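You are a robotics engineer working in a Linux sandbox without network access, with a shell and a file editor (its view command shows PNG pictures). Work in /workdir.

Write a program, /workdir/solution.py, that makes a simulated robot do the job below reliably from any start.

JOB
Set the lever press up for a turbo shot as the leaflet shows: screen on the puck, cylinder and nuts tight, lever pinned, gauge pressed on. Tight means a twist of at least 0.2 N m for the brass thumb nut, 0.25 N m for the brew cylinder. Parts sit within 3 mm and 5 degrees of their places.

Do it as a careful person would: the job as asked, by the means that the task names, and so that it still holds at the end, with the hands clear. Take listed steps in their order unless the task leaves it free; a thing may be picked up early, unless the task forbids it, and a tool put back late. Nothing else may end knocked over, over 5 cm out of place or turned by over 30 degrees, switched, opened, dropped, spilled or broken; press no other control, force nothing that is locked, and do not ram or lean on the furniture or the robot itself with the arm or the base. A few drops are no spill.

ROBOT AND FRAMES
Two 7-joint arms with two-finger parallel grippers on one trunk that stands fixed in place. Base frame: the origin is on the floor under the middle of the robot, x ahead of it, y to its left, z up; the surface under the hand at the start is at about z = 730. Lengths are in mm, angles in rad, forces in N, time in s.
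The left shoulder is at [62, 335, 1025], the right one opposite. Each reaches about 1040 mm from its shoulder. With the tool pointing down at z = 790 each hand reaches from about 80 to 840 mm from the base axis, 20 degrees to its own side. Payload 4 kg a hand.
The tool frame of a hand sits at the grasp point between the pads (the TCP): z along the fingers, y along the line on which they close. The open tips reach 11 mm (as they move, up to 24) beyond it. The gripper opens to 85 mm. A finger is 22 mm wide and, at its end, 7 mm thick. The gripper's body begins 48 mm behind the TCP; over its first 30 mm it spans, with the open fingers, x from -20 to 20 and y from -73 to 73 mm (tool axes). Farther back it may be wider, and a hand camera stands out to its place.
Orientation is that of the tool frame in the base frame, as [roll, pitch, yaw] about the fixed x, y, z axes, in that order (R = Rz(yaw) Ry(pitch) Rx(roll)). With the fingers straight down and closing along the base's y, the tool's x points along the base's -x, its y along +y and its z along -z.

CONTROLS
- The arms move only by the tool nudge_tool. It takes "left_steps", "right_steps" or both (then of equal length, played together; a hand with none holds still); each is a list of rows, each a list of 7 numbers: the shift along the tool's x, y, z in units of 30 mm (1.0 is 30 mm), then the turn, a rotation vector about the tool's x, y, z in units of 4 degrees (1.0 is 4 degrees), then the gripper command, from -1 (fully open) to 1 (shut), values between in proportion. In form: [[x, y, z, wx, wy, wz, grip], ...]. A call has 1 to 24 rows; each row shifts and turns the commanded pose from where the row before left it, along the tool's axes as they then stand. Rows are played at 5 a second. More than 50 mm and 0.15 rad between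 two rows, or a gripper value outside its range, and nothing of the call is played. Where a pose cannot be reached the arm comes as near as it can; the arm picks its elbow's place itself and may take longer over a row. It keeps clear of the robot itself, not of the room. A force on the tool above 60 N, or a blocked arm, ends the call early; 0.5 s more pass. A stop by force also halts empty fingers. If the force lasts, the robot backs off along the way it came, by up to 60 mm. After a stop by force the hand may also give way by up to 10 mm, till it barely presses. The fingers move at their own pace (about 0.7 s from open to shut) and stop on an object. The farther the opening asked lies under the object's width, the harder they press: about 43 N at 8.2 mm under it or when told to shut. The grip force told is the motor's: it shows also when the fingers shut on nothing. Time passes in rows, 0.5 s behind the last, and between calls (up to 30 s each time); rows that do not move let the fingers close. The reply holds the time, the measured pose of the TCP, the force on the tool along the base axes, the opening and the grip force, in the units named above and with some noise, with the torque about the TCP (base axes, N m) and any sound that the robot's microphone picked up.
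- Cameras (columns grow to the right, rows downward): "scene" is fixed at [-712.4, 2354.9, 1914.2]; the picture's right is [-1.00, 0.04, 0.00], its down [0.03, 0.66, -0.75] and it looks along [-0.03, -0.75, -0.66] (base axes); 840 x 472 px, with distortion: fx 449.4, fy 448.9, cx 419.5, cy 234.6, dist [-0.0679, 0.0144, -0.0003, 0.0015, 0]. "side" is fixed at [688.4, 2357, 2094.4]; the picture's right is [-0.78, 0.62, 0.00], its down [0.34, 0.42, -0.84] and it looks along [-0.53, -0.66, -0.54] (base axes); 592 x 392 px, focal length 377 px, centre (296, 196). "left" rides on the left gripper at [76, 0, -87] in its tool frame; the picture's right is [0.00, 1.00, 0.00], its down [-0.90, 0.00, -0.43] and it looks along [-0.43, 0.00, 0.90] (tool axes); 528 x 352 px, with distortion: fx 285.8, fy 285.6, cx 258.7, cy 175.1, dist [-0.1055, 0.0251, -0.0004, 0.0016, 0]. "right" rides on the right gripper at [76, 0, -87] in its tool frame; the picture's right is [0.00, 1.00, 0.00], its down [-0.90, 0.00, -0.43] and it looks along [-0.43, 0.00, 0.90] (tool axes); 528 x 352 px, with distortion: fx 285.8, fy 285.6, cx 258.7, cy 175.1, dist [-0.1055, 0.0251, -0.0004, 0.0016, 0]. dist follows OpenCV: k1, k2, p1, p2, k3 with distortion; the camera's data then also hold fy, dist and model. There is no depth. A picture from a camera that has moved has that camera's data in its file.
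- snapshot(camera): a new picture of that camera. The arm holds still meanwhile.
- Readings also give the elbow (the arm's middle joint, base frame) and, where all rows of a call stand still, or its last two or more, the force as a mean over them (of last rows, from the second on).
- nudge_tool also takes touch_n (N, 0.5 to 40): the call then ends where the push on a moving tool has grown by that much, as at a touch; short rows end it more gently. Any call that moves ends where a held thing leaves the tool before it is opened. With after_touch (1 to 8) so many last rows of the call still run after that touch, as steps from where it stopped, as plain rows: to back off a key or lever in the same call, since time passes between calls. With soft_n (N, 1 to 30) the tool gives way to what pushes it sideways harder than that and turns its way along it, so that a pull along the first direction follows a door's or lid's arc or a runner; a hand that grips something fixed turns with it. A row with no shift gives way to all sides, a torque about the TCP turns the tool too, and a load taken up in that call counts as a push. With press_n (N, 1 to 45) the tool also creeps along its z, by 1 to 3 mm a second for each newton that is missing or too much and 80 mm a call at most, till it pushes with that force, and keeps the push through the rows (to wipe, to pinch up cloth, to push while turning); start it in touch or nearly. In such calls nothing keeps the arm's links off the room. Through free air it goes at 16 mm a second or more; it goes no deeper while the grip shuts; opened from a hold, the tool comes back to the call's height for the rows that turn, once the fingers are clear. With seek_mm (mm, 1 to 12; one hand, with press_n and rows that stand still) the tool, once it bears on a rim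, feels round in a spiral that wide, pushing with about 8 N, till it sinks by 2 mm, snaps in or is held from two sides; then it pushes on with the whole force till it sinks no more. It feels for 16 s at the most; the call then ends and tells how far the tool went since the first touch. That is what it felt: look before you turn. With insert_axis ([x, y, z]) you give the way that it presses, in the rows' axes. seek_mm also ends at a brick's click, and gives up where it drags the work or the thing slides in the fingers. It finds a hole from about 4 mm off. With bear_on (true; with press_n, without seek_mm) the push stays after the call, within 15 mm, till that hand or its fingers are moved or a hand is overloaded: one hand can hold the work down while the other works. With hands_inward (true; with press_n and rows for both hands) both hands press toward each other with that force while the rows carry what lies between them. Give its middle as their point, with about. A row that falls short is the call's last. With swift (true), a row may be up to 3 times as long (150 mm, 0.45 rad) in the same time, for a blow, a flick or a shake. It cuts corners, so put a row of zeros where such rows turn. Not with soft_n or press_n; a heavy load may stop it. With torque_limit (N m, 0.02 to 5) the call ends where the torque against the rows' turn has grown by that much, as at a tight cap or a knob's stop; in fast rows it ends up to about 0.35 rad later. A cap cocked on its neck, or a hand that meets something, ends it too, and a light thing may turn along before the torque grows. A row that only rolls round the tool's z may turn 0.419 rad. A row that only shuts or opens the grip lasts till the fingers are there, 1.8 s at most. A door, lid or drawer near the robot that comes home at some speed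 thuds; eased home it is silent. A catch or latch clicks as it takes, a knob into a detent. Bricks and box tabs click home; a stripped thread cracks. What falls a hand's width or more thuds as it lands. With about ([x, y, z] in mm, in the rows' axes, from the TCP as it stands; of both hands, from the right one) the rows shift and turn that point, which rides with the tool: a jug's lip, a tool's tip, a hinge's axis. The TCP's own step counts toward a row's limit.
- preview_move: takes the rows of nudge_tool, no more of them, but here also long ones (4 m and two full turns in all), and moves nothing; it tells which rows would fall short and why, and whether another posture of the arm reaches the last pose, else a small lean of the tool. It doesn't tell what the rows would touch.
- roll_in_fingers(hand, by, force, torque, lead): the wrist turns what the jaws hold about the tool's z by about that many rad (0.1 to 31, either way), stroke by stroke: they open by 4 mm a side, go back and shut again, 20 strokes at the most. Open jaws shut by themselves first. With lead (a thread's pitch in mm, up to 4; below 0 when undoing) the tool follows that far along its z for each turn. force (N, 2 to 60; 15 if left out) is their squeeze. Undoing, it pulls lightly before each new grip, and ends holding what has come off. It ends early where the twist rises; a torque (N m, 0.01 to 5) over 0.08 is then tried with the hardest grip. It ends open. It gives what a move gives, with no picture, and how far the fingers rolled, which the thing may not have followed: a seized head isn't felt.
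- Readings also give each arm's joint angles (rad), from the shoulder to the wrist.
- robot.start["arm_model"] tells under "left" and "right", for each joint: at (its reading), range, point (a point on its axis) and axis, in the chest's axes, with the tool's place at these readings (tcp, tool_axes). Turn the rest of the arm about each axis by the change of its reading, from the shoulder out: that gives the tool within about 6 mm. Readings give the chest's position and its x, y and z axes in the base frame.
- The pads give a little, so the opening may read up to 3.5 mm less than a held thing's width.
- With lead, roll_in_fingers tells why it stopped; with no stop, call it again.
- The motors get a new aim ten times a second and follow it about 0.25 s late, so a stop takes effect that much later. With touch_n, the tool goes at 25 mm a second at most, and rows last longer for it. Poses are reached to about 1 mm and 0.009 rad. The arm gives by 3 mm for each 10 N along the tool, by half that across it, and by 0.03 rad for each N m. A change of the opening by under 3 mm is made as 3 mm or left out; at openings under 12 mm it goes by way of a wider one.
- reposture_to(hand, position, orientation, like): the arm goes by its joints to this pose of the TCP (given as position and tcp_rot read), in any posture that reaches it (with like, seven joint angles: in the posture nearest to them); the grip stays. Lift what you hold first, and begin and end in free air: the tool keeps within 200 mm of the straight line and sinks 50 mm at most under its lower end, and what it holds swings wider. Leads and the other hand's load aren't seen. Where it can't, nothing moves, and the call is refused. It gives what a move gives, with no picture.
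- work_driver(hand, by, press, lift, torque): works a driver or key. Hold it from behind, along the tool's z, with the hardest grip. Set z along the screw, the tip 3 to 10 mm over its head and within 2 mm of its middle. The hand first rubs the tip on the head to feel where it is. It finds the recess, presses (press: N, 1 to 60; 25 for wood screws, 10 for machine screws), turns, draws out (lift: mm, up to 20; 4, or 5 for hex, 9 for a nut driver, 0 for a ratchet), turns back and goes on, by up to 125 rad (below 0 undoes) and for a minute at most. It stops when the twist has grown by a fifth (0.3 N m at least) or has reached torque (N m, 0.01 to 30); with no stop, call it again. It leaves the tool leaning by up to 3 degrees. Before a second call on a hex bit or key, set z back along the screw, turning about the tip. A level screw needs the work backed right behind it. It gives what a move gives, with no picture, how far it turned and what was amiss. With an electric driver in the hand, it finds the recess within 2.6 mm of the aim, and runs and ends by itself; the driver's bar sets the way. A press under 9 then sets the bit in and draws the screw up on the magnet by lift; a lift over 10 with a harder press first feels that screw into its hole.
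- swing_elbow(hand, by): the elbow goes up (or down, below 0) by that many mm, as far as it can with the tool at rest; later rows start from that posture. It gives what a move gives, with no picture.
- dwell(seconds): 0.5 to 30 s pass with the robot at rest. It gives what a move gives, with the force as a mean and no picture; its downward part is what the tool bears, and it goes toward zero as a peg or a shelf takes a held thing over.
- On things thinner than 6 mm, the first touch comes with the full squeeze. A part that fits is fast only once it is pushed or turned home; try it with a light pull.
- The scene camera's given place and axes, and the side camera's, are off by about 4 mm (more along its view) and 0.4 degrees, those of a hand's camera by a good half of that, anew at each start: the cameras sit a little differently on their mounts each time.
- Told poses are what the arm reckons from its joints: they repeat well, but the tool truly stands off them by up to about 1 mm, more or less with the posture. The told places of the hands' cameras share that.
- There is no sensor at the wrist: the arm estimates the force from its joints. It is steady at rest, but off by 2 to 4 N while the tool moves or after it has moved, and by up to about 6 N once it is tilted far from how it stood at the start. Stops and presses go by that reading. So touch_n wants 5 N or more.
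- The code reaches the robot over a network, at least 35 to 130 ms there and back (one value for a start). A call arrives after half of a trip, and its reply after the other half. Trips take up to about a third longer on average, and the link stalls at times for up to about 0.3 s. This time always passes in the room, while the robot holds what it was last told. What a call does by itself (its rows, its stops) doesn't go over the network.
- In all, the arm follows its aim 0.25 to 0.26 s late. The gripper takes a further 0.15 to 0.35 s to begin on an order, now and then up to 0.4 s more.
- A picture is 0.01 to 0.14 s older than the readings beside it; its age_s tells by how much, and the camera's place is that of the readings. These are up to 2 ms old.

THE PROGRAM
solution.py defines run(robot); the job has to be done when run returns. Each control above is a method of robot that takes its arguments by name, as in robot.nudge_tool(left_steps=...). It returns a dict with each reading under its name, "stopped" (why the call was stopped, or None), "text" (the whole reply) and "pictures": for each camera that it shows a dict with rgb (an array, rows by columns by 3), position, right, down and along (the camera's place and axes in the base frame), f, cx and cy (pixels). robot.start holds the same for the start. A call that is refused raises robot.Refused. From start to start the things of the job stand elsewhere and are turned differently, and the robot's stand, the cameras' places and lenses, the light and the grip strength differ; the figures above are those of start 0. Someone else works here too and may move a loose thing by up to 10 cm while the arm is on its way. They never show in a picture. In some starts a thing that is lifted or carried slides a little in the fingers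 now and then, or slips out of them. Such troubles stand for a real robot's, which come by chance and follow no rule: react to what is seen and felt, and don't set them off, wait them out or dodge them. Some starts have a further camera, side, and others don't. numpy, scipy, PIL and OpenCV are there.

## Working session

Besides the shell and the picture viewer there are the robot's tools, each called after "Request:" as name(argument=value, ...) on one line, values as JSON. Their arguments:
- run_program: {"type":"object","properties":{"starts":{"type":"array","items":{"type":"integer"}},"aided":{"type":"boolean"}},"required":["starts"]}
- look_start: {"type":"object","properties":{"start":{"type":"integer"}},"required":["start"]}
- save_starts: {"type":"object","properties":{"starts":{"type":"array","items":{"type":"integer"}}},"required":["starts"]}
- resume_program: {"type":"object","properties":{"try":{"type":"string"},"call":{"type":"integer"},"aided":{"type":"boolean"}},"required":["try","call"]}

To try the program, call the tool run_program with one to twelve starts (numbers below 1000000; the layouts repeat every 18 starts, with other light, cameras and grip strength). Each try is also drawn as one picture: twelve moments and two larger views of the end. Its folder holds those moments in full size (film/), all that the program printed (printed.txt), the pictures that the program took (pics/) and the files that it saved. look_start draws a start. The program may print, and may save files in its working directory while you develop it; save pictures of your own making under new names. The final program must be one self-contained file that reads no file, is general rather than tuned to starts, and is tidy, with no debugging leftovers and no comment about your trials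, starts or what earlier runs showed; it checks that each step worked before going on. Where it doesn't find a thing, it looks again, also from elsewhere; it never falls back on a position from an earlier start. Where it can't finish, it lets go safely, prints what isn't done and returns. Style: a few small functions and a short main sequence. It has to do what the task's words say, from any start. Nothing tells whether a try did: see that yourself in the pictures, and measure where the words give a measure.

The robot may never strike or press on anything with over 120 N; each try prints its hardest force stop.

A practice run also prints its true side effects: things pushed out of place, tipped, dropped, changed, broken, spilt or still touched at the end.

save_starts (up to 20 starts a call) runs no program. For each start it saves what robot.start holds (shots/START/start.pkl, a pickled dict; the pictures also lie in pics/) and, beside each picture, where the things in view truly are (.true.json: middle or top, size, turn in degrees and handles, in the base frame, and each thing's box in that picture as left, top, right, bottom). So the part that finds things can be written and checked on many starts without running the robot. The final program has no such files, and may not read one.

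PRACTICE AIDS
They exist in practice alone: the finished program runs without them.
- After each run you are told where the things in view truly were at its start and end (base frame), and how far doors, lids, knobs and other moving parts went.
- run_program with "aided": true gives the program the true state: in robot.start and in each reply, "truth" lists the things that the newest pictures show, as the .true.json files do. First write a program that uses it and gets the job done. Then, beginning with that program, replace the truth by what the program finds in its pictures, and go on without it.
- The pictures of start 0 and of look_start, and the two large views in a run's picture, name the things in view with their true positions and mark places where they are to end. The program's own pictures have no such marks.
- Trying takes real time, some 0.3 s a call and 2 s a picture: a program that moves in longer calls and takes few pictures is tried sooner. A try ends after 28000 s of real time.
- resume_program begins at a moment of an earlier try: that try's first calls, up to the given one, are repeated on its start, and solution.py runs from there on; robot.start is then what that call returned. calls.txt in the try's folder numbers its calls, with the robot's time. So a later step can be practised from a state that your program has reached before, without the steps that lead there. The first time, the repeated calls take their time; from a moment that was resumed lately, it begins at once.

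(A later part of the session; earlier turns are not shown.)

```bash
cd /workdir; cat solution.py | sed -n 1,520p
```

```text
"""Sets the lever press up for a turbo shot.

The hand cameras find each part by matching its shape and colours. The parts are then fitted in the leaflet's order
(STEPS, at the end); each is checked in its seat, and a step that does not work out is looked at anew and tried again.
"""
import collections
import contextlib
import copy
import functools
import itertools

import cv2
import numpy as np
from scipy.spatial.transform import Rotation


# ---------------------------------------------------------------- poses (4 x 4, mm)

def at(x=0.0, y=0.0, z=0.0):
    pose = np.eye(4)
    pose[:3, 3] = x, y, z
    return pose


def spun(rotvec):
    pose = np.eye(4)
    pose[:3, :3] = cv2.Rodrigues(np.asarray(rotvec, float))[0]
    return pose


def rx(deg):
    return spun([np.radians(deg), 0, 0])


def ry(deg):
    return spun([0, np.radians(deg), 0])


def rz(deg):
    return spun([0, 0, np.radians(deg)])


def inv(pose):
    return np.linalg.inv(pose)


def apply(pose, points):
    return points @ pose[:3, :3].T + pose[:3, 3]


def unit(v):
    return v / np.maximum(np.linalg.norm(v, axis=-1, keepdims=True), 1e-9)


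def nearest(points, others):
    return np.linalg.norm(points[:, None] - others, axis=2).min()


def rotvec(pose):
    return Rotation.from_matrix(pose[:3, :3]).as_rotvec()


def gap(a, b):
    """Distance (mm) and angle (degrees) between two poses."""
    return np.linalg.norm(a[:3, 3] - b[:3, 3]), np.degrees(np.linalg.norm(rotvec(inv(a) @ b)))


def between(a, b, share):
    pose = a @ spun(rotvec(inv(a) @ b) * share)
    pose[:3, 3] = a[:3, 3] + share * (b[:3, 3] - a[:3, 3])
    return pose


def raised(pose, mm):
    return at(z=mm) @ pose


def heading(pose):
    return np.degrees(np.arctan2(pose[1, 0], pose[0, 0]))


def tilt(pose):
    return np.degrees(np.arccos(np.clip(pose[2, 2], -1, 1)))


# ---------------------------------------------------------------- solids

class Solid:
    """An upright prism over a rounded rectangle or a circle, perhaps bored or tapered."""

    def __init__(self, paint, half, corner, lo, hi, frame=None, bore=0.0, taper=0.0, edges="lsh"):
        self.paint, self.corner, self.lo, self.hi = paint, corner, lo, hi
        self.core = np.array(half, float) - corner
        self.frame = np.eye(4) if frame is None else frame
        self.local = inv(self.frame)
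        self.bore, self.taper, self.edges = bore, taper, edges
        self.rim, self.outward = self.perimeter()

    def perimeter(self, spacing=2.5):
        points, normals = [], []
        arc = int(np.ceil(max(self.corner * np.pi / 2 / spacing, 3) - 0.3)) if self.corner else 0
        for quarter in range(4):
            turn = rz(90 * quarter)[:2, :2]
            a, b = self.core if quarter % 2 == 0 else self.core[::-1]
            side = int(np.ceil(2 * b / spacing - 0.3))
            for share in (np.arange(side) + 0.5) / max(side, 1):
                points.append(turn @ [a + self.corner, b * (2 * share - 1)])
                normals.append(turn[:, 0])
            for angle in (np.arange(arc) + 0.5) / max(arc, 1) * np.pi / 2:
                normals.append(turn @ [np.cos(angle), np.sin(angle)])
                points.append(turn @ [a, b] + self.corner * normals[-1])
        return np.array(points), np.array(normals)

    def ring(self, z):
        flat = self.rim + self.outward * self.taper * (z - self.lo)
        return np.c_[flat, np.full(len(flat), z)]

    def distance(self, points):
        p = apply(self.local, points)
        u, v = np.abs(p[..., 0]) - self.core[0], np.abs(p[..., 1]) - self.core[1]
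        across = np.hypot(np.maximum(u, 0), np.maximum(v, 0)) + np.minimum(np.maximum(u, v), 0)
        across -= self.corner + self.taper * (np.clip(p[..., 2], self.lo, self.hi) - self.lo)
        if self.bore:
            across = np.maximum(across, self.bore - np.hypot(p[..., 0], p[..., 1]))
        along = np.maximum(self.lo - p[..., 2], p[..., 2] - self.hi)
        outside = np.hypot(np.maximum(across, 0), np.maximum(along, 0))
        return outside + np.minimum(np.maximum(across, along), 0)

    def depth_crossed(self, points, eye):
        """How far the line of sight from each point to the eye runs inside the solid."""
        p = apply(self.local, points)
        way = apply(self.local, eye) - p + 1e-7
        half = self.core + self.corner - 0.1
        a, b = ([*-half, self.lo + 0.1] - p) / way, ([*half, self.hi - 0.1] - p) / way
        flat = (way[:, :2] ** 2).sum(axis=1)
        nearest = -(p[:, :2] * way[:, :2]).sum(axis=1) / flat
        miss = ((p[:, :2] + nearest[:, None] * way[:, :2]) ** 2).sum(axis=1)
        outer, inner = (np.sqrt(np.maximum(radius**2 - miss, 0) / flat)
                        for radius in (np.hypot(*self.core) + self.corner - 0.1, self.bore * 1.02))
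        enter = np.maximum(np.minimum(a, b).max(axis=1).clip(0), nearest - outer)
        leave = np.minimum(np.maximum(a, b).min(axis=1).clip(None, 1), nearest + outer)
        hollow = np.minimum(leave, nearest + inner) - np.maximum(enter, nearest - inner)
        return (leave - enter - hollow.clip(0)) * np.linalg.norm(way, axis=1)

    def outline(self, eye):
        """Points and directions of the low rim (l), sides (s), high rim (h) and bore, seen from eye."""
        eye = apply(self.local, eye)
        around = np.c_[-self.outward[:, 1], self.outward[:, 0], np.zeros(len(self.rim))]
        points, tangents = [np.zeros((0, 3))], [np.zeros((0, 3))]
        for mark, z in (("l", self.lo), ("h", self.hi)):
            if mark in self.edges:
                points.append(self.ring(z))
                tangents.append(around)
            if self.bore and mark.upper() in self.edges:
                some = slice(None, None, 1 if self.bore > 10 else 2)
                points.append(np.c_[self.outward * self.bore, np.full(len(around), z)][some])
                tangents.append(around[some])
        if "s" in self.edges:
            count = int(np.ceil((self.hi - self.lo) / 2.5 - 0.3)) or 1
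            z = self.lo + (self.hi - self.lo) * (np.arange(count) + 0.5) / count
            radius = self.corner + self.taper * (z - self.lo)
            radius_at_eye = self.corner + self.taper * (eye[2] - self.lo)
            for signs, turn in itertools.product(((1, 1), (1, -1), (-1, 1), (-1, -1)), (1, -1)):
                to_eye = eye[:2] - self.core * signs
                cosine = radius_at_eye / max(np.linalg.norm(to_eye), 1e-6)
                angle = np.arctan2(to_eye[1], to_eye[0]) + turn * np.arccos(np.clip(cosine, -1, 1))
                normal = np.array([np.cos(angle), np.sin(angle)])
                if abs(cosine) < 0.95 and (normal * signs >= 0).all():
                    points.append(np.c_[self.core * signs + radius[:, None] * normal, z])
                    tangents.append(np.tile([*(normal * self.taper), 1], (count, 1)))
        return apply(self.frame, np.vstack(points)), np.vstack(tangents) @ self.frame[:3, :3].T

    def skin(self, spacing):
        """Evenly spread points of the surface, with their normals."""
        step = max(1, round(spacing / 2.5))
        rings = max(1, round((self.hi - self.lo) / spacing))
        walls = [self.lo + (self.hi - self.lo) * (i + 0.5) / rings for i in range(rings)]
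        sideways = np.c_[self.outward, np.zeros(len(self.rim))]
        points = [self.ring(z)[i % step::step] for i, z in enumerate(walls)]
        normals = [sideways[i % step::step] for i in range(rings)]
        for z, up in ((self.lo, -1), (self.hi, 1)):
            half = self.core + self.corner + self.taper * (z - self.lo)
            counts = np.maximum(np.round(2 * half / spacing), 1).astype(int)
            axes = [h * ((np.arange(n) + 0.5) / n * 2 - 1) for h, n in zip(half, counts)]
            grid = np.array([(x, y, z) for x in axes[0] for y in axes[1]])
            grid = grid[self.distance(apply(self.frame, grid)) < 1e-6]
            points.append(grid)
            normals.append(np.tile([0, 0, up], (len(grid), 1)))
        return apply(self.frame, np.vstack(points)), np.vstack(normals) @ self.frame[:3, :3].T


class Wire:
    """A line through these corners that shows as an edge, but hides nothing and is in nobody's way."""

    paint = None

    def __init__(self, *corners):
        points, tangents = [], []
        for a, b in itertools.pairwise(np.array(corners, float)):
            count = int(np.linalg.norm(b - a) / 2 + 0.7)
            points += [a + (b - a) * (i + 0.5) / count for i in range(count)]
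            tangents += [unit(b - a)] * count
        self.edge = np.array(points), np.array(tangents)

    def outline(self, eye):
        return self.edge


def disc(paint, radius, lo, hi, frame=None, **more):
    return Solid(paint, (radius, radius), radius, lo, hi, frame, **more)


def block(paint, xs, ys, zs, corner=0.0, **more):
    half = (xs[1] - xs[0]) / 2, (ys[1] - ys[0]) / 2
    return Solid(paint, half, corner, *zs, at(sum(xs) / 2, sum(ys) / 2), **more)


def distance(solids, points):
    return np.min([solid.distance(points) for solid in solids], axis=0)


def hidden(solids, points, eye):
    """Which points have one of the solids between them and the eye."""
    blocked = np.zeros(len(points), bool)
    for solid in solids:
        if solid.paint not in (None, "glass"):
            blocked |= solid.depth_crossed(points, eye) > 0.2
    return blocked


# ---------------------------------------------------------------- the parts
# Every part's frame has x to the right, y to the back and z up, as it sits in the finished press.

ALONG_X, ALONG_Y = ry(90), rx(-90)
SIDES = (-1, 1)
ROD_X, ROD_TOP, POST_X, HINGE_Z, NEEDLE = 100, 163, -54, 106, 220
TULIP = (0, 16.5), (16, 27.4), (29, 27), (48, 22.3), (61.7, 24.1)

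SHAPES = {
    "base": [block("black", (-120, 120), (-78.5, 61.5), (7, 24), 12)]
    + [disc("steel", 3.7, 24, ROD_TOP, at(ROD_X * k), edges="sh") for k in SIDES],
    "scale": [block("steel", (-28.8, 28.8), (-50, 50), (0, 13.4), 7.2),
              block("grey", (-26.8, 26.8), (-22.6, 47), (13.4, 14.8), 5, edges="h"),
              block("black", (-25, 25), (-44, -28.2), (13.4, 13.9), edges="h")],
    "glass": [disc("glass", radius, lo, hi, taper=(upper - radius) / (hi - lo), edges=edges)
              for ((lo, radius), (hi, upper)), edges in zip(itertools.pairwise(TULIP), ("ls", "ls", "s", "sh"))],
    "pillar": [disc("walnut", 10.7, 0, 110, bore=4.5, edges="lshLH")],
    "bridge": [disc("red", 42.7, 0, 12, bore=31.25, edges="lshH"),
               block("red", (POST_X - 7.7, POST_X + 7.7), (-6.25, 6.25), (12, 101), edges="s"),
               disc("red", 7.3, -6.25, 6.25, at(POST_X, 0, HINGE_Z) @ ALONG_Y, bore=3.5, edges="lshLH")]
    + [block("red", sorted((35 * k, 94 * k)), (-10.8, 10.8), (0, 12), edges="lh") for k in SIDES]
    + [disc("red", 11.9, 0, 12, at(ROD_X * k), bore=4.55, edges="lshH") for k in SIDES]
    + [block("red", sorted((6.7 * k, 12.9 * k)), (-41, -36), (12, 22.6), edges="sh") for k in SIDES],
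    "nut": [disc("brass", 13.6, 0, 13.8, bore=4.1, edges="lshLH")],
    "portafilter": [disc("steel", 30.6, 0, 21, bore=27.6, edges="ls"), disc("steel", 34, 21, 25, bore=27.6),
                    disc("steel", 31.1, 25, 43.5, bore=27.7, edges="shH"),
                    block("steel", (-4.8, 4.8), (-55.5, -31), (26, 35.5), edges="lh"),
                    disc("black", 10.7, -106.5, -55.5, at(z=31.8) @ ALONG_Y),
                    disc("orange", 10.8, -140, -109, at(z=31.8) @ ALONG_Y)],
    "basket": [disc("steel", 26.6, 0, 22.7, bore=25.7, edges="ls"), disc("coffee", 25.6, 0.5, 18, edges=""),
               disc("steel", 29.8, 22.7, 23.6, bore=25.7, edges="hH")],
    "screen": [disc("grey", 24.6, 0, 1.6, edges="h")],
    "cylinder": [disc("steel", 34.6, 0, 11.4), disc("black", 28.6, 11.4, 56, bore=22.7, edges="lshH")],
    "piston": [disc("pale", 22.3, 0, 13.8), disc("steel", 8, 13.8, 52, edges="s"),
               disc("steel", 15.1, 52, 60), disc("steel", 5.5, 60, 85.5, edges="sh")],
    "lever": [block("steel", (85, 99), (-11, 11), (-7, 7)), disc("walnut", 10.9, 99, 201, ALONG_X)]
    + [block("steel", (5, 85), sorted((7.4 * k, 11.1 * k)), (-6.8, 6.8), edges="lh") for k in SIDES]
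    + [disc("steel", 7, *sorted((7.4 * k, 11.1 * k)), ALONG_Y, bore=3.5, edges="lshLH") for k in SIDES],
    "pin": [disc("brass", 7.9, -21, -7, ALONG_Y), disc("steel", 2.9, -7, 21, ALONG_Y, edges="sh")],
    "gauge": [disc("brass", 8.7, 0, 9, bore=5.6, edges="ls"), disc("steel", 19.6, 9, 20.5, edges="ls"),
              disc("pale", 18, 20.5, 22, edges="h")],
    "pads": [Wire((9.1, 42.4 * k, 9.9), (-10.2, 42.4 * k, 9.9), (-10.2, 42.4 * k, -24.5)) for k in SIDES]
    + [Wire(*((9.1, y * k, z) for y, z in ((45.4, 9.9), (45.4, -24.8), (50.7, -24.8), (50.7, 9.9), (42.4, 9.9))))
       for k in SIDES],
    "board": [block("wood", (-419.5, 419.5), (-159.5, 159.5), (-30, 0), 12, edges="h"),
              disc("rest", 4.8, 0, 7, at(372, 110), edges="h"), disc("rest", 12.5, 0, 11, at(365, -100), edges="")]
    + [Solid("rest", half, 0, 0, height, at(x, y), edges="h") for x, y, half, height in (
        (-353.5, 25.5, (5, 15), 8), (-208.5, 25.5, (5, 15), 8), (140, 122, (5, 15), 12), (295, 122, (5, 15), 9),
        (60, -100.5, (8, 5.5), 12), (60, -126, (8, 6), 2), (175, -128, (8.5, 5.7), 22))],
    "leaflet": [Solid("paper", (216, 1), 0, 0, 90, rx(-31), edges="ls"),
                Solid("unseen", (222, 25), 0, 0, 320, rx(-31) @ at(0, 26), edges="")],
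}
FIXTURES = ("board", "leaflet", "base")
AXES = {"glass": 2, "pillar": 2, "nut": 2, "basket": 2, "screen": 2, "cylinder": 2, "piston": 2, "gauge": 2, "pin": 1}


@functools.cache
def surface(kind, spacing):
    """Points of a part's surface, their normals and their paints."""
    skins = [(*solid.skin(spacing), solid.paint) for solid in SHAPES[kind] if solid.paint]
    return (np.vstack([np.zeros((0, 3))] + [points for points, _, _ in skins]),
            np.vstack([np.zeros((0, 3))] + [normals for _, normals, _ in skins]),
            np.array([paint for points, _, paint in skins for _ in points]))


class Part:
    def __init__(self, kind, pose=None):
        self.kind, self.pose, self.shape = kind, pose, SHAPES[kind]
        self.seat = self.origin = self.last_seen = self.over = None
        self.searches = self.misses = 0
        self.hints, self.studied = [], False
        self.solids = [solid for solid in self.shape if solid.paint]
        self.points = surface(kind, 5)[0]
        self.box = self.points.min(axis=0, initial=0) - 3, self.points.max(axis=0, initial=0) + 3
        self.middle, self.size = np.mean(self.box, axis=0), np.linalg.norm(self.box[1] - self.box[0])

    @property
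    def frame(self):
        """The part's axes, through its middle."""
        return self.pose @ at(*self.middle)

    @property
    def leans(self):
        return np.abs(self.pose[2, :3]).max() < np.cos(np.radians(12))

    def play(self, mm):
        """The shifts and turns along the part's axes that move its surface by about so much."""
        half = (self.box[1] - self.box[0]) / 2
        turns = np.degrees(1.3 * mm / np.sqrt(half @ half - half**2))
        if self.kind in AXES:
            turns[AXES[self.kind]] = 1e-3
        return np.r_[mm * np.where(half > 4 * np.median(half), 3, 1), turns]

    def lose(self):
        self.last_seen, self.pose, self.seat, self.studied = self.frame[:2, 3], None, None, False

    def fell_near(self, place):
        """Whether the part was lost over this place, and has not been looked for there."""
        over, self.over = self.over, None
        return over is not None and np.linalg.norm(over - place[:2, 3]) < 40

    def top(self):
        return apply(self.pose, self.points)[:, 2].max()

    def foot(self, pose):
        """The height at which the part stands in this pose."""
        return pose[2, 3] if self.kind in FIXTURES else apply(pose, self.points)[:, 2].min()

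    def clearance(self, points, enough):
        """The least distance of these points from the part, if that is under enough."""
        p = apply(inv(self.pose), points)
        p = p[((p > self.box[0] - enough) & (p < self.box[1] + enough)).all(axis=1)]
        return min(distance(self.solids, p).min(), enough) if len(p) else enough

    def hides(self, points, eye):
        way = eye - points
        to_middle = apply(self.pose, self.middle) - points
        share = ((to_middle * way).sum(axis=1) / (way * way).sum(axis=1)).clip(0, 1)
        near = np.linalg.norm(to_middle - share[:, None] * way, axis=1) < self.size / 2
        if near.any():
            local = inv(self.pose)
            near[near] = hidden(self.solids, apply(local, points[near]), apply(local, eye))
        return near

    def outline(self, eye):
        """Points of the part's edges as seen from eye, hidden or not, and the edges' directions."""
        points, tangents = zip(*(solid.outline(apply(inv(self.pose), eye)) for solid in self.shape))
        return apply(self.pose, np.vstack(points)), np.vstack(tangents) @ self.pose[:3, :3].T

    def patches(self, eye):
        """Points that face the eye, and their paints; steel that mirrors the table is left out."""
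        points, normals, paints = surface(self.kind, 3 if self.size < 80 else 5 if self.size < 500 else 10)
        points, normals = apply(self.pose, points), normals @ self.pose[:3, :3].T
        facing = (unit(eye - points) * normals).sum(axis=1) > 0.3
        facing &= (paints != "unseen") & ((paints != "steel") | (normals[:, 2] > 0.7))
        return points[facing], paints[facing]


# ---------------------------------------------------------------- the arms

DOWN, DOWNWARD = ry(180), np.array([0, 0, -1.0])
TABLE_Z = 730


class Trouble(Exception):
    """A step did not work out."""


class NoWay(Trouble):
    """A move could not be planned; nothing has moved."""


def tip(width):
    """How far the fingertips reach beyond the TCP."""
    return np.interp(width, [0, 15, 30, 45, 58, 72, 85], [23.9, 24.2, 23.5, 21.7, 19.2, 15.4, 10.6])


def fingers(width):
    end, y, solids = tip(width), width / 2, []
    for k in SIDES:
        solids += [block("hand", (-11, 11), sorted((k * y, k * (y + 7))), (end - 38, end)),
                   block("hand", (-8, 8), sorted((k * (y + 7), k * (y + 14))), (end - 38, end - 4)),
                   block("hand", (-19.5, 19.5), sorted((k * (y + 2), k * (y + 31))), (end - 62, end - 35))]
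    return solids


WRIST = [block("hand", (-21, 21), (-73, 73), (-95, -48)), disc("hand", 42, -150, -88),
         block("hand", (-59, -30), (-18, 18), (-124, -78)), block("hand", (30, 102), (-18, 18), (-138, -76)),
         block("hand", (33, 77), (-52, 52), (-164, -136)), disc("hand", 52, -350, -150)]
WRIST_POINTS = np.vstack([solid.skin(10 if solid.lo > -200 else 20)[0] for solid in WRIST])


@functools.cache
def finger_points(width):
    return np.vstack([solid.skin(5)[0] for solid in fingers(width)])


def hand_points(width):
    return np.vstack([finger_points(round(width * 2) / 2), WRIST_POINTS])


def signed_angle(a, b, axis):
    return np.arctan2(np.cross(a, b) @ axis, a @ b)


class Hand:
    """One arm: its readings, the pose it was last sent to, and what it holds."""

    def __init__(self, robot, side):
        self.robot, self.side, self.sign = robot, side, 1 if side == "left" else -1
        self.reading = robot.start
        model = robot.start["arm_model"][side]
        joints = np.array(model["point"])
        self.shoulder = np.array([*joints[0, :2], joints[1, 2]]) + robot.start["chest position"]
        self.links = np.linalg.norm(np.diff([*joints[1::2], model["tcp"]], axis=0), axis=1)
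        self.aim, self.width = self.pose, 85.0
        self.load = self.hold = self.grasp = None
        self.sounds = ""
        self.mount, self.wood = MOUNT, None
        self.home = at(420, 560 * self.sign, 1080) @ rz(180) @ DOWN
        self.neighbour = self.bones(self.home) * [1, -1, 1]

    def __getitem__(self, name):
        return np.array(self.reading[f"{self.side}_{name}"])

    @property
    def pose(self):
        pose = at(*self["position"])
        pose[:3, :3] = Rotation.from_euler("xyz", self["tcp_rot"]).as_matrix()
        return pose

    def points(self, width=None):
        """The hand's surface in the tool's frame: with its load, which may slide, or empty and opened to a width."""
        load = [apply(at(z=slid) @ self.hold, self.load.points) for slid in (0, 15) if self.load and width is None]
        width = max(float(self["opening"]), self.width) if width is None else width
        return np.vstack([hand_points(width), *load])

    def posture(self, pose):
        """The wrist's distance from the shoulder, and the elbow-up joint angles for a tool pose."""
        upper, fore, last = self.links
        wrist = pose[:3, 3] - last * pose[:3, 2] - self.shoulder
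        span = np.linalg.norm(wrist)
        d = np.clip(span, abs(upper - fore) + 1, upper + fore - 1)
        turn = np.arctan2(wrist[1], wrist[0])
        lift = np.arccos(wrist[2] / span) - np.arccos((upper**2 + d**2 - fore**2) / (2 * upper * d))
        bend = np.pi - np.arccos((upper**2 + fore**2 - d**2) / (2 * upper * fore))
        arm = spun([0, 0, turn]) @ spun([0, lift + bend, 0])
        hinge = unit(np.cross(arm[:3, 2], pose[:3, 2]))
        return span, np.array([-self.sign * turn, lift, 0, bend,
                               self.sign * signed_angle(arm[:3, 1], hinge, arm[:3, 2]),
                               np.arccos(np.clip(arm[:3, 2] @ pose[:3, 2], -1, 1)),
                               self.sign * signed_angle(-hinge, pose[:3, 1], pose[:3, 2])])

    def joints(self, q):
        """The frames of the elbow, the wrist and the tool at these joint angles."""
        upper, fore, last = self.links
        elbow = at(*self.shoulder) @ spun([0, 0, -self.sign * q[0]]) @ spun([0, q[1], 0]) @ at(z=upper)
        wrist = elbow @ spun([0, q[3], 0]) @ at(z=fore) @ spun([0, 0, self.sign * q[4]]) @ spun([0, q[5], 0])
        return elbow, wrist, wrist @ spun([0, 0, self.sign * q[6] + np.pi]) @ at(z=last)

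    def bones(self, pose):
        """Points along the arm, from the shoulder to near the gripper."""
        elbow, wrist, tool = self.joints(self.posture(pose)[1])
        corners = self.shoulder, elbow[:3, 3], wrist[:3, 3], (tool @ at(z=-200))[:3, 3]
        return np.vstack([np.linspace(a, b, 7) for a, b in itertools.pairwise(corners)])

    def ease(self, pose):
        """How comfortably the arm reaches a pose: 1 or more is easy, below 0 is out of reach."""
        span, q = self.posture(pose)
        wrist = pose[:3, 3] - np.outer([self.links[2], 200, 100], pose[:3, 2])
        return min((722 - span) / 40, (span - 246) / 30, (1.98 - q[5]) / 0.2, (q[5] - 0.08) / 0.15,
                   (2.95 - abs(q[6])) / 0.5, (2.2 - abs(q[4])) / 0.4, (2.4 - abs(q[0])) / 0.4,
                   (nearest(wrist, self.neighbour) - 140) / 60,
                   (wrist[0, 0] - 40 - 0.4 * max(-self.sign * wrist[0, 1] - 100, 0)) / 60)

    def call(self, control, **arguments):
        try:
            self.reading = getattr(self.robot, control)(**arguments)
        except self.robot.Refused as refusal:
            self.aim = self.pose
            raise Trouble(f"the {self.side} arm refused a move ({refusal})") from None
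        self.sounds += self.reading.get("heard") or ""
        return self.reading["stopped"]

    def track_load(self):
        self.load.pose = self.pose @ self.hold
        if self["opening"] < 3 or "left the tool" in (self.reading["stopped"] or ""):
            part, self.load = self.load, None
            part.over = part.pose[:2, 3]
            part.lose()
            raise Trouble(f"the {part.kind} slipped out of the fingers")

    def follow(self, poses, widths=None, **options):
        """Sends the tool through the poses, a row each; returns why it was stopped, or None."""
        steps = list(zip(poses, widths or [self.width] * len(poses)))
        for first in range(0, len(steps), 24):
            rows = []
            for pose, self.width in steps[first:first + 24]:
                step, self.aim = inv(self.aim) @ pose, pose
                row = [*step[:3, 3] / 30, *np.degrees(rotvec(step)) / 4, 1 - 2 * self.width / 85]
                rows.append(np.round(row, 6).tolist())
            stopped = self.call("nudge_tool", **{f"{self.side}_steps": rows}, **options)
            led = stopped or "press_n" in options or gap(self.aim, self.pose)[0] > 12
            self.aim = between(self.aim, self.pose, 1 if led else 0.5)
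            if self.load:
                self.track_load()
            if led:
                return stopped
        return None
```

```bash
cd /workdir; sed -n 520,1000p solution.py
```

```text
    def slide(self, goal, pace=25, **options):
        return self.follow(line(self.aim, goal, pace), **options)

    def grip(self, width):
        self.follow([self.aim], [width])
        return float(self["opening"])

    def press(self, direction, force, shifts=np.zeros((3, 3)), **options):
        """Pushes along a direction of the base frame, while the tool goes through these shifts."""
        axis, poses = self.aim[:3, :3].T @ direction, [at(*shift) @ self.aim for shift in shifts]
        return self.follow(poses, press_n=force, insert_axis=axis.tolist(), **options)

    def rest(self):
        """Reads the arm anew once it is still, as it may bounce at a touch."""
        self.call("dwell", seconds=0.8)
        self.aim = self.pose
        if self.load:
            self.track_load()

    def reposture(self, pose):
        self.call("reposture_to", hand=self.side, position=pose[:3, 3].tolist(),
                  orientation=Rotation.from_matrix(pose[:3, :3]).as_euler("xyz").tolist(),
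                  like=self.posture(pose)[1].tolist())
        self.aim = self.pose

    def route(self, a, b, pace):
        """Poses from a to b: on the straight line if the arm can follow that, or else as its joints swing."""
        poses = line(a, b, pace)
        angles = np.array([self.posture(pose)[1] for pose in [a] + poses])
        if (np.abs(np.diff(angles, axis=0)).max() < 0.5
                and min(map(self.ease, poses)) >= min(self.ease(a), self.ease(b), 0.3) - 0.02):
            return poses
        for count in itertools.count(len(poses), 2):
            poses = [a] + [self.joints(q)[2] for q in np.linspace(angles[0], angles[-1], count + 1)[1:-1]] + [b]
            if all(len(line(*pair, pace)) == 1 for pair in itertools.pairwise(poses)):
                return poses[1:]


def line(a, b, pace):
    """Poses from a to b, at most pace mm and 8 degrees apart."""
    count = int(max(np.divide(gap(a, b), (pace, 8)))) + 1
    return [between(a, b, (i + 1) / count) for i in range(count)]


def rolls(start, degrees):
    """Poses that turn the tool about its own axis."""
    count = int(abs(degrees) / 23) + 1
    return [start @ rz(degrees * (i + 1) / count) for i in range(count)]


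# ---------------------------------------------------------------- moving among the parts

KINDS = ("board base bridge cylinder basket scale portafilter lever pillar pillar screen piston gauge nut nut pin "
         "glass leaflet").split()
OVER_LOOSE_PARTS, OVER_SEAT, HOVER = 875, 36, 50


def find_corners(ends, heights, reachable, free):
    """Corners of a free way between two poses: direct, over one of these heights, or by random steps from both."""
    if free(*ends):
        return ends
    random, trees = np.random.default_rng(0), [[[end]] for end in ends]
    for count in range(1200):
        own, others = trees[count % 2], trees[1 - count % 2]
        if count < 2 * len(heights):
            path = own[0]
            corner = raised(path[0], max(heights[count // 2] - path[0][2, 3], 0))
        else:
            path, size = own[random.integers(len(own))], random.uniform(0.2, 1.5)
            shift, turn = size * random.normal((0, 0, 50), 50), size * random.normal(0, (0.15, 0.15, 0.4))
            corner = at(*shift) @ path[-1] @ spun(turn)
        if reachable(corner) and free(path[-1], corner):
            own.append(path + [corner])
            for other in sorted(others, key=lambda other: sum(gap(other[-1], corner)) - other[-1][2, 3])[:2]:
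                if free(corner, other[-1]):
                    return shortened((own[-1] + other[::-1])[::-1 if count % 2 else 1], free)
    return None


def shortened(corners, free):
    """The same way without the corners that it can do without."""
    if len(corners) <= 2:
        return corners
    furthest = next((i for i in range(len(corners) - 1, 1, -1) if free(corners[0], corners[i])), 1)
    return corners[:1] + shortened(corners[furthest:], free)


class Cell:
    """The robot's two hands and all that is known of the things around them."""

    def __init__(self, robot):
        self.hands = [Hand(robot, "left"), Hand(robot, "right")]
        self.parts = [Part(kind) for kind in KINDS]
        self["base"].seat = np.eye(4)
        self.random = np.random.default_rng(0)

    def __getitem__(self, kind):
        return next(part for part in self.parts if part.kind == kind)

    def other(self, hand):
        return self.hands[hand is self.hands[0]]

    def empty_hands(self):
        return [hand for hand in self.hands if not hand.load]

    def things(self, *but):
        return [part for part in self.parts if part.pose is not None and part not in but]

    def loose(self):
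        """The parts that are known to lie about."""
        held = [hand.load for hand in self.hands]
        return [part for part in self.things(*held) if part.seat is None and part.kind not in FIXTURES]

    def press(self):
        """The base and the parts that sit on it."""
        return [part for part in self.parts if part.seat is not None]

    def move_press(self, pose):
        for part in self.press():
            part.pose = pose @ part.seat

    def clearance(self, hand, poses, width=None, ignore=(), enough=25.0, alone=False):
        """The room left around the hand at these poses: as it is now, or empty and opened to a width."""
        own = hand.points(width)
        points = np.vstack([apply(pose, own) for pose in poses])
        room = min(points[:, 2].min() - TABLE_Z, enough)
        other = self.other(hand)
        near = apply(inv(other.pose), points)
        near = near[np.hypot(near[:, 0], near[:, 1]) < 140]
        if len(near) and not alone:
            room = min(room, distance(WRIST + fingers(float(other["opening"])), near).min() - 3)
        for part in self.things(hand.load, *ignore):
            room = min(room, part.clearance(points[points[:, 2] < part.top() + enough], enough))
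        return room

    def way(self, hand, goal, pace):
        """Poses that lead to the goal, keep clear of everything, and stay above all loose parts in between."""
        ends, own = (hand.aim, goal), hand.points()
        rooms = np.array([self.clearance(hand, [end]) for end in ends])
        lows = np.array([apply(end, own)[:, 2].min() for end in ends])
        other = self.other(hand).bones(self.other(hand).pose)
        apart = min(140, *(nearest(hand.bones(end), other) - 10 for end in ends))
        if rooms[1] < 0.5 or nearest(hand.bones(goal), other) < 110 or hand.ease(goal) < -0.3:
            raise NoWay(f"the {hand.side} hand has no room at its goal")

        def safe(pose):
            away = (pose - ends)[:, :3, 3]
            floor = min(OVER_LOOSE_PARTS, *(lows - 10 + 2 * np.maximum(np.hypot(away[:, 0], away[:, 1]) - 50, 0)))
            away = np.linalg.norm(away, axis=1)
            need = min(15, *np.maximum(rooms - 1.5 + away / 30, np.minimum(rooms - 1.5 + away / 4, 0)))
            return (apply(pose, own)[:, 2].min() > floor - 1 and nearest(hand.bones(pose), other) > apart
                    and self.clearance(hand, [pose], enough=max(need, 1)) >= need)

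        def free(a, b):
            poses = hand.route(a, b, pace / 2)
            return all(safe(pose) for first in (2, 0, 1, 3) for pose in poses[first::4])

        heights = OVER_LOOSE_PARTS + max(end[2, 3] - low for end, low in zip(ends, lows)) + np.arange(0, 400, 40)
        corners = find_corners(ends, heights, lambda pose: hand.ease(pose) > min(0.1, *map(hand.ease, ends)), free)
        if corners is None:
            raise NoWay(f"the {hand.side} hand finds no free way")
        return [pose for a, b in itertools.pairwise(corners) for pose in hand.route(a, b, pace) + [b]]

    def travel(self, hand, goal, again=True):
        stopped = hand.follow(self.way(hand, goal, 32 if hand.load else 45))
        if not stopped and gap(hand.pose, goal)[0] > 4 and again:
            twist = np.degrees(hand["joint angles"][6])
            unwinding = rolls(hand.pose, -hand.sign * twist / 2)
            if abs(twist) > 165 and self.clearance(hand, unwinding) > 0:
                hand.follow(unwinding)
            self.travel(hand, hand.home, False)
            hand.reposture(hand.home)
            self.travel(hand, goal, False)
        elif stopped or gap(hand.pose, goal)[0] > (200 if goal is hand.home else 5):
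            raise Trouble(f"the {hand.side} hand did not arrive ({stopped})")

    def park(self, hand):
        """Takes the hand out of the way, and its arm back into the plain posture."""
        goal = raised(hand.home, -170) if hand.load else hand.home
        if gap(hand.pose, goal)[0] > 10:
            self.travel(hand, goal)
        if not hand.load and np.abs(hand["joint angles"] - hand.posture(hand.home)[1]).max() > 0.4:
            hand.reposture(hand.home)


# ---------------------------------------------------------------- choosing a hand and a grasp

Grasp = collections.namedtuple("Grasp", "pose width opening cost")
Plan = collections.namedtuple("Plan", "cost hand grasp taken placed")

SPINS = [rz(angle) for angle in range(0, 360, 15)]
ALIKE = {"pillar": SPINS + [at(z=110) @ rx(180) @ spin for spin in SPINS],
         "nut": SPINS + [at(z=14) @ rx(180) @ spin for spin in SPINS],
         "screen": SPINS + [at(z=2) @ rx(180) @ spin for spin in SPINS],
         "glass": SPINS, "basket": SPINS, "cylinder": SPINS, "piston": SPINS,
         "pin": [ry(angle) for angle in range(0, 360, 15)], "lever": [at(), rx(180)]}


def grasps(point, depth, width, turns=(0,), leans=(0,), spare=14, cost=0.0):
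    """Grasps with the fingertips some way past a point, leaning about the line on which they close."""
    return [Grasp(at(*point) @ rz(turn) @ ry(lean) @ DOWN @ at(z=depth - tip(width)),
                  width, min(width + spare, 85), cost + abs(lean) / 60)
            for turn in turns for lean in leans]


LEANS, SLIGHT, STEEP = (0, 15, -15, 30, -30), (0, 8, -8, 16, -16), (45, -45, 60, -60)
ALONG, ACROSS, AROUND = (0, 180), (90, -90), range(0, 360, 15)
GRASPS = {
    "scale": grasps((0, 0, 12), 8, 58, ACROSS, LEANS),
    "glass": grasps((0, 0, 26), 14, 54, leans=LEANS, spare=13),
    "pillar": grasps((0, 0, 96), 18, 21.5, leans=LEANS, spare=16) + grasps((0, 0, 85), 2, 21.5, leans=STEEP, cost=1),
    "bridge": grasps((POST_X, 0, 98), 18, 16, ACROSS, LEANS, spare=16)
    + grasps((POST_X, 0, 70), 4, 16, ACROSS, STEEP, cost=1),
    "nut": grasps((0, 0, 7), 5, 27.5) + grasps((0, 0, 7), 3, 27.5, spare=10, cost=1),
    "portafilter": grasps((0, -68, 31), 16, 21, ACROSS, LEANS) + grasps((0, -68, 31), 5, 21, ACROSS, LEANS, cost=1),
    "basket": grasps((0, 0, 22), 9, 59.3, leans=SLIGHT, spare=12),
    "screen": grasps((0, 0, 1), 4, 49, leans=SLIGHT, spare=12),
    "cylinder": grasps((0, 0, 48), 16, 57.4, leans=SLIGHT, spare=12),
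    "piston": grasps((0, 0, 76), 15, 11, spare=16) + grasps((0, 0, 75), 5, 11, leans=(30, -30, *STEEP), cost=0.5),
    "lever": [grasp for turn, lean, cost in ((180, -30, 0), (180, -15, 0.3), (180, -45, 0.3), (180, 0, 0.8),
                                             (0, 45, 1), (0, 30, 1.3))
              for grasp in grasps((90, 0, 0), 8 - abs(lean) / 8, 21.6, [turn], [lean], cost=cost)],
    "pin": grasps((0, -19.5, 0), 6, 15.6, [90]) + grasps((0, -19.5, 0), 6, 15.6, [-90], cost=0.3),
    "gauge": grasps((0, 0, 16), 9, 39.3, AROUND) + grasps((0, 0, 16), 6, 39.3, AROUND, LEANS[1:], cost=0.5),
}
PINCHES = {
    "scale": [(at(0, y, 7) @ rz(90), 58, False) for y in (0, -15, 15)],
    "glass": [(at(z=24), 54, True)],
    "pillar": [(at(z=z), 21.5, True) for z in (60, 75, 90)],
    "bridge": [(at(POST_X, 0, z) @ rz(turn), width, False) for z in (45, 90) for turn, width in ((0, 12.5), (90, 16))]
    + [(at(60 * k, 0, 6), 21.6, False) for k in SIDES],
    "nut": [(at(z=9), 27.5, True)],
    "portafilter": [(at(0, y, 32) @ ALONG_Y, 21, True) for y in (-68, -85)] + [(at(z=23), 68, True)],
    "basket": [(at(z=21), 59.3, True), (at(z=6), 53.2, True)],
    "screen": [(at(z=1), 49, True)],
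    "cylinder": [(at(z=z), 57.4, True) for z in (30, 45)] + [(at(z=6), 69.2, True)],
    "piston": [(at(z=76), 11, True), (at(z=33), 16, True), (at(z=7), 44.6, True)],
    "lever": [(at(x), 22, False) for x in (65, 90)] + [(at(x) @ ALONG_X, 22, True) for x in (112, 130, 150)],
    "pin": [(at(y=-15) @ ALONG_Y, 15.6, True), (at(), 42, False)],
    "gauge": [(at(z=15), 39.3, True)],
}


def alike(part, *poses):
    """A run of poses for a part, in each of the ways round in which the part looks the same."""
    return [[pose @ turn for pose in poses] for turn in ALIKE.get(part.kind, [at()])]


def awkwardness(hand, poses):
    """How hard a run of tool poses is on the arm, or None if it cannot do them."""
    if max(tilt(pose @ DOWN) for pose in poses) > 100:
        return None
    ease = min(map(hand.ease, poses))
    if ease < 0:
        return None
    rolls = np.array([hand.posture(pose)[1][6] for pose in poses])
    if np.abs(np.diff(rolls)).max() > 2:
        return None
    return 2 * max(1 - ease, 0) + 0.15 * abs(rolls.mean()) + tilt(poses[0] @ DOWN) / 90


def best_run(cell, hand, part, grasp, runs, limit=np.inf):
    """Of several runs of poses for a part, the one that suits this hand and grasp best: its cost and first pose."""
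    tools = [[pose @ grasp.pose for pose in (*run, run[0] @ grasp.pose @ at(z=-HOVER) @ inv(grasp.pose))]
             for run in runs]
    rated = [(awkwardness(hand, poses), i) for i, poses in enumerate(tools)]
    best = limit, None
    for cost, i in sorted(pair for pair in rated if pair[0] is not None):
        if cost >= best[0]:
            break
        room = cell.clearance(hand, tools[i], grasp.opening, ignore=[part], enough=8, alone=True)
        if room > 0.5 and cost + (8 - room) / 3 < best[0]:
            best = cost + (8 - room) / 3, runs[i][0]
    return best


def choose(cell, part, runs, hands, styles):
    """The best way to take a part and bring it through one of these runs of poses, whose first is its place."""
    best = Plan(np.inf, None, None, None, None)
    for grasp, hand in itertools.product(sorted(styles, key=lambda grasp: grasp.cost), hands):
        if grasp.cost < best.cost:
            taking, taken = best_run(cell, hand, part, grasp, alike(part, part.pose), best.cost - grasp.cost)
            if taken is not None:
                placing, placed = best_run(cell, hand, part, grasp, runs, best.cost - grasp.cost - taking)
                if placed is not None:
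                    best = Plan(grasp.cost + taking + placing, hand, grasp, taken, placed)
    return best if best.hand else None


def least_tilted(part, grasp):
    """The attitude nearest to upright in which a part can be put down with this grasp."""
    axis, hand = unit(np.cross(grasp.pose[:3, 2], DOWNWARD)), apply(grasp.pose, hand_points(grasp.opening))
    attitudes = (spun(axis * np.radians(angle)) for angle in np.arange(max(tilt(grasp.pose @ DOWN) - 55, 0), 180, 6))
    return next((pose for pose in attitudes if apply(pose, hand)[:, 2].min() > part.foot(pose) - 1.5), at())


def pinched(part, pinch, style):
    """The grasp across a pinch with this turn about it, lean, depth, shift along the pads and spare opening."""
    (frame, width, is_round), (turn, lean, depth, shift, spare) = pinch, style
    pose = frame @ rz(turn if is_round else 180 * round(turn / 180)) @ ry(lean) @ at(shift, 0, depth - tip(width))
    cost = max(7 - depth, 0) / 4 + abs(shift) / 20 + max(12 - spare, 0) / 6
    cost += width / 60 + np.linalg.norm(frame[:3, 3] - part.middle) / 80
    return Grasp(pose, width, min(width + spare, 85), cost)


def rated(cell, hand, part, taken, grasp):
    """The plan to take a part with this grasp; it costs 100 and more if the hand has no room."""
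    tools = [taken @ grasp.pose, taken @ grasp.pose @ at(z=-HOVER)]
    cost = awkwardness(hand, tools)
    if cost is None:
        return Plan(np.inf, hand, grasp, taken, None)
    (most_upright,) = min(alike(part, at()), key=lambda turn: round((turn[0] @ grasp.pose)[2, 2], 3))
    taken, grasp = taken @ inv(most_upright), grasp._replace(pose=most_upright @ grasp.pose)
    room = cell.clearance(hand, tools, grasp.opening, [part], 8)
    closing = [(grasp.width + 1.5, 0)] + [(grasp.opening - 4, back) for back in (0, 12, 25)]
    around = min(part.clearance(apply(tools[0] @ at(z=-back), hand_points(width)), 1) for width, back in closing)
    clash = max(0.5 - room, 0) + max(-around, 0)
    cost += grasp.cost + (8 - room) / 3 + tilt(grasp.pose @ DOWN) / 90 + min(tilt(least_tilted(part, grasp)) / 5, 2.5)
    return Plan(cost + (100 + 3 * clash) * (clash > 0), hand, grasp, taken, None)


def improvise(cell, part):
    """A plan to take a part however it lies or is held: the best of many random grasps, varied to get better."""
    low, high = np.array([(-400, -400, 1.5, -7, 6), (400, 400, 14, 7, 18)])
    choices = cell.empty_hands(), PINCHES[part.kind], alike(part, part.pose)
    held, random, tried = any(hand.load is part for hand in cell.hands), cell.random, []
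    while len(tried) < 400:
        hand, pinch, (taken,) = (options[random.integers(len(options))] for options in choices)
        grasp = pinched(part, pinch, style := random.uniform(low, high))
        if tilt((at() if held else taken) @ grasp.pose @ DOWN) < random.uniform(10, 90):
            tried.append((rated(cell, hand, part, taken, grasp), taken, pinch, style))
    for _ in range(800):
        plan, taken, pinch, style = sorted(tried, key=lambda entry: entry[0].cost)[random.integers(len(tried)) // 40]
        style = (style + random.uniform() * random.normal(0, (12, 12, 3, 3, 3))).clip(low, high)
        tried.append((rated(cell, plan.hand, part, taken, pinched(part, pinch, style)), taken, pinch, style))
    return min((plan for plan, *_ in tried if plan.cost < 100), key=lambda plan: plan.cost, default=None)


def under_handle(cell, points):
    """Whether the portafilter's handle, once it is in the press, is in the way of a hand above these points."""
    x, y, _ = apply(inv(cell["base"].pose), points).T
    return ((np.abs(x) < 55) & (-185 < y) & (y < 0)).any()


def free_places(cell, hand):
    """Poses on bare stretches of the board into which a hand can put its load, the handiest first."""
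    part, grasp, board = hand.load, hand.grasp._replace(pose=inv(hand.hold)), cell["board"]
    centred = least_tilted(part, grasp) @ at(*-part.middle)
    centred, things = raised(centred, -part.foot(centred)), cell.things(part, board)
    shadow = apply(centred, part.points[::len(part.points) // 100 + 1])
    spots = [board.pose @ at(x, y) for x in range(-375, 376, 30) for y in range(-120, 121, 30)]
    spots.sort(key=lambda spot: np.hypot(spot[0, 3] - 430, spot[1, 3] / 2) + gap(spot, part.frame)[0] / 3)
    for room, spot, turn in itertools.product((32, 14), spots, SPINS[::2]):
        points, place = apply(spot @ turn, shadow), spot @ turn @ centred
        on_board = apply(inv(board.pose), points)
        if ((np.abs(on_board[:, :2]) < (410, 150)).all() and not under_handle(cell, points)
                and distance(board.solids[1:], on_board).min() > room / 2
                and all(thing.clearance(points, room) == room for thing in things)
                and best_run(cell, hand, part, grasp, [[raised(place, 5)]], 60 / room + 1.5)[1] is not None):
            yield place


# ---------------------------------------------------------------- pictures

MOUNT = at(76, 0, -87.5) @ ry(-25.54) @ rz(90)
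OPPONENT = np.array([[0.58, 0.58, 0.58], [1, -1, 0], [0.55, 0.55, -1.1]], np.float32)
TONES = np.array([[1 / 3, 1 / 3, 1 / 3], [1, -1, 0], [0, 1, -1]], np.float32)
PAINTS = {"wood": ((-0.1, 0, 0), (0.3, 0.025, 0.04)), "black": ((-1, -0.11, -0.24), (0.28, 0.05, 0.09)),
          "red": ((-0.45, 0.56, -0.15), (0.3, 0.12, 0.1)), "walnut": ((-0.8, 0.22, 0.08), (0.25, 0.06, 0.09)),
          "rest": ((-0.45, 0.16, 0.12), (0.3, 0.06, 0.08)), "brass": ((-0.3, 0.08, 0.55), (0.4, 0.08, 0.17)),
          "orange": ((-0.2, 0.19, 0.33), (0.2, 0.05, 0.1)), "coffee": ((-0.7, 0.39, 0.55), (0.2, 0.06, 0.17)),
          "grey": ((0, -0.15, -0.26), (0.3, 0.03, 0.05)), "pale": ((0.3, -0.13, -0.24), (0.22, 0.025, 0.04)),
          "steel": ((0.05, -0.13, -0.24), (0.35, 0.03, 0.05)), "glass": ((0.05, -0.09, -0.17), (0.12, 0.04, 0.06)),
          "paper": ((0.3, -0.11, -0.2), (0.12, 0.03, 0.05))}


def sample(image, pixels):
    """The image's values at these places; zero outside of it."""
    flat = pixels.reshape(-1, pixels.shape[-2], 2).astype(np.float32)
    return cv2.remap(image, flat, None, cv2.INTER_LINEAR).reshape(*pixels.shape[:-1], *image.shape[2:])


def commonest(tones, guess, widths):
    """The typical tone among those that are near a guess."""
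    for _ in range(3):
        near = tones[(np.abs(tones - guess) < widths).all(axis=1)]
        guess = np.median(near, axis=0) if len(near) > len(tones) / 50 else guess
    return guess


class View:
    """A picture of a hand's camera, and how that hand stood."""

    def __init__(self, hand, picture):
        self.hand, self.picture = hand, picture
        self.tool, self.gripper = hand.pose, fingers(float(hand["opening"]))
        self.size = np.array(picture["rgb"].shape[1::-1])

    def image(self):
        return cv2.GaussianBlur(self.picture["rgb"].astype(np.float32), (0, 0), 0.6) @ OPPONENT.T

    @property
    def tones(self):
        """Each pixel's brightness and two colour ratios, as logarithms."""
        return np.log(cv2.GaussianBlur(self.picture["rgb"].astype(np.float32), (0, 0), 0.7) + 10) @ TONES.T

    def paints(self):
        """For each paint, how well each pixel (0 to 255) suits it; colours are measured against the board's."""
        tones = self.tones
        wood = commonest(tones[::3, ::3].reshape(-1, 3), self.hand.wood, (0.35, 0.03, 0.05))
        odds = {paint: np.exp(-0.5 * np.square((tones - wood - mean) / widths) @ np.ones(3, np.float32))
                for paint, (mean, widths) in zip(PAINTS, np.array(list(PAINTS.values()), np.float32))}
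        return {paint: (255 * own / (own + odds["wood"] * (paint != "wood") + 0.03)).astype(np.uint8)
                for paint, own in odds.items()}

    @property
    def camera(self):
        return self.tool @ self.hand.mount

    def project(self, points):
        lens = self.picture
        k1, k2, p1, p2, k3 = map(float, lens["dist"])
        seen = apply(inv(self.camera).astype(points.dtype), points)
        depth = np.maximum(seen[..., 2], 1)
        x, y = (seen[..., 0] / depth).clip(-2, 2), (seen[..., 1] / depth).clip(-2, 2)
        r = x * x + y * y
        gain = 1 + r * (k1 + r * (k2 + r * k3))
        return np.stack([lens["f"] * (x * gain + 2 * p1 * x * y + p2 * (r + 2 * x * x)) + lens["cx"],
                         lens["fy"] * (y * gain + p1 * (r + 2 * y * y) + 2 * p2 * x * y) + lens["cy"]], axis=-1)

    def shows(self, points, things):
        """Which points lie in the picture and are not hidden by the gripper or these things."""
        pixels, eye = self.project(points), self.camera[:3, 3]
        seen = ((pixels > 4) & (pixels < self.size - 5)).all(axis=1)
        low = seen & (pixels[:, 1] > 170)
        if low.any() and self.gripper:
            seen[low] = ~hidden(self.gripper, apply(inv(self.tool), points[low]), self.hand.mount[:3, 3])
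        for thing in things:
            if seen.any():
                seen[seen] = ~thing.hides(points[seen], eye)
        return seen

    def open_pixels(self):
        """An image that is 1 where the gripper is not in the way."""
        mask = np.ones(self.size[::-1], np.float32)
        for solid in self.gripper:
            corners = self.project(apply(self.tool, solid.skin(3)[0])).astype(np.int32)
            cv2.fillConvexPoly(mask, cv2.convexHull(corners), 0)
        return cv2.erode(mask, np.ones((7, 7)))

    def outline(self, parts, things):
        """The parts' visible edge points, and the edges' unit normals in the picture."""
        points, tangents = map(np.vstack, zip(*(part.outline(self.camera[:3, 3]) for part in parts)))
        seen = self.shows(points, things)
        points, tangents = points[seen], tangents[seen]
        along = unit(self.project(points + 0.2 * tangents) - self.project(points))
        return points, along[:, ::-1] * [-1, 1]

    def patches(self, parts, things):
        """For each paint, some visible points of the parts that have it, and how much it counts."""
        points, paints = map(np.concatenate, zip(*(part.patches(self.camera[:3, 3]) for part in parts)))
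        for paint in np.unique(paints):
            own = points[paints == paint]
            step = len(own) // 60 + 1
            own = own[::step][self.shows(own[::step], things)]
            if len(own):
                yield paint, own, np.sqrt(len(own) * step)

    def edges(self):
        """Each pixel's edge normal with its angle doubled, about 1 long on a clear edge."""
        gx, gy = (cv2.Sobel(self.image, -1, *order) / 8 for order in ((1, 0), (0, 1)))
        xx, yy, xy = (gx * gx).sum(axis=2), (gy * gy).sum(axis=2), (gx * gy).sum(axis=2)
        strongest = cv2.dilate(xx + yy, np.ones((3, 3))) + (1.5 + 0.008 * self.image[..., 0]) ** 2
        return np.dstack([xx - yy, 2 * xy]) / strongest[..., None]

    @functools.lru_cache(48)
    def edge_map(self, blur):
```

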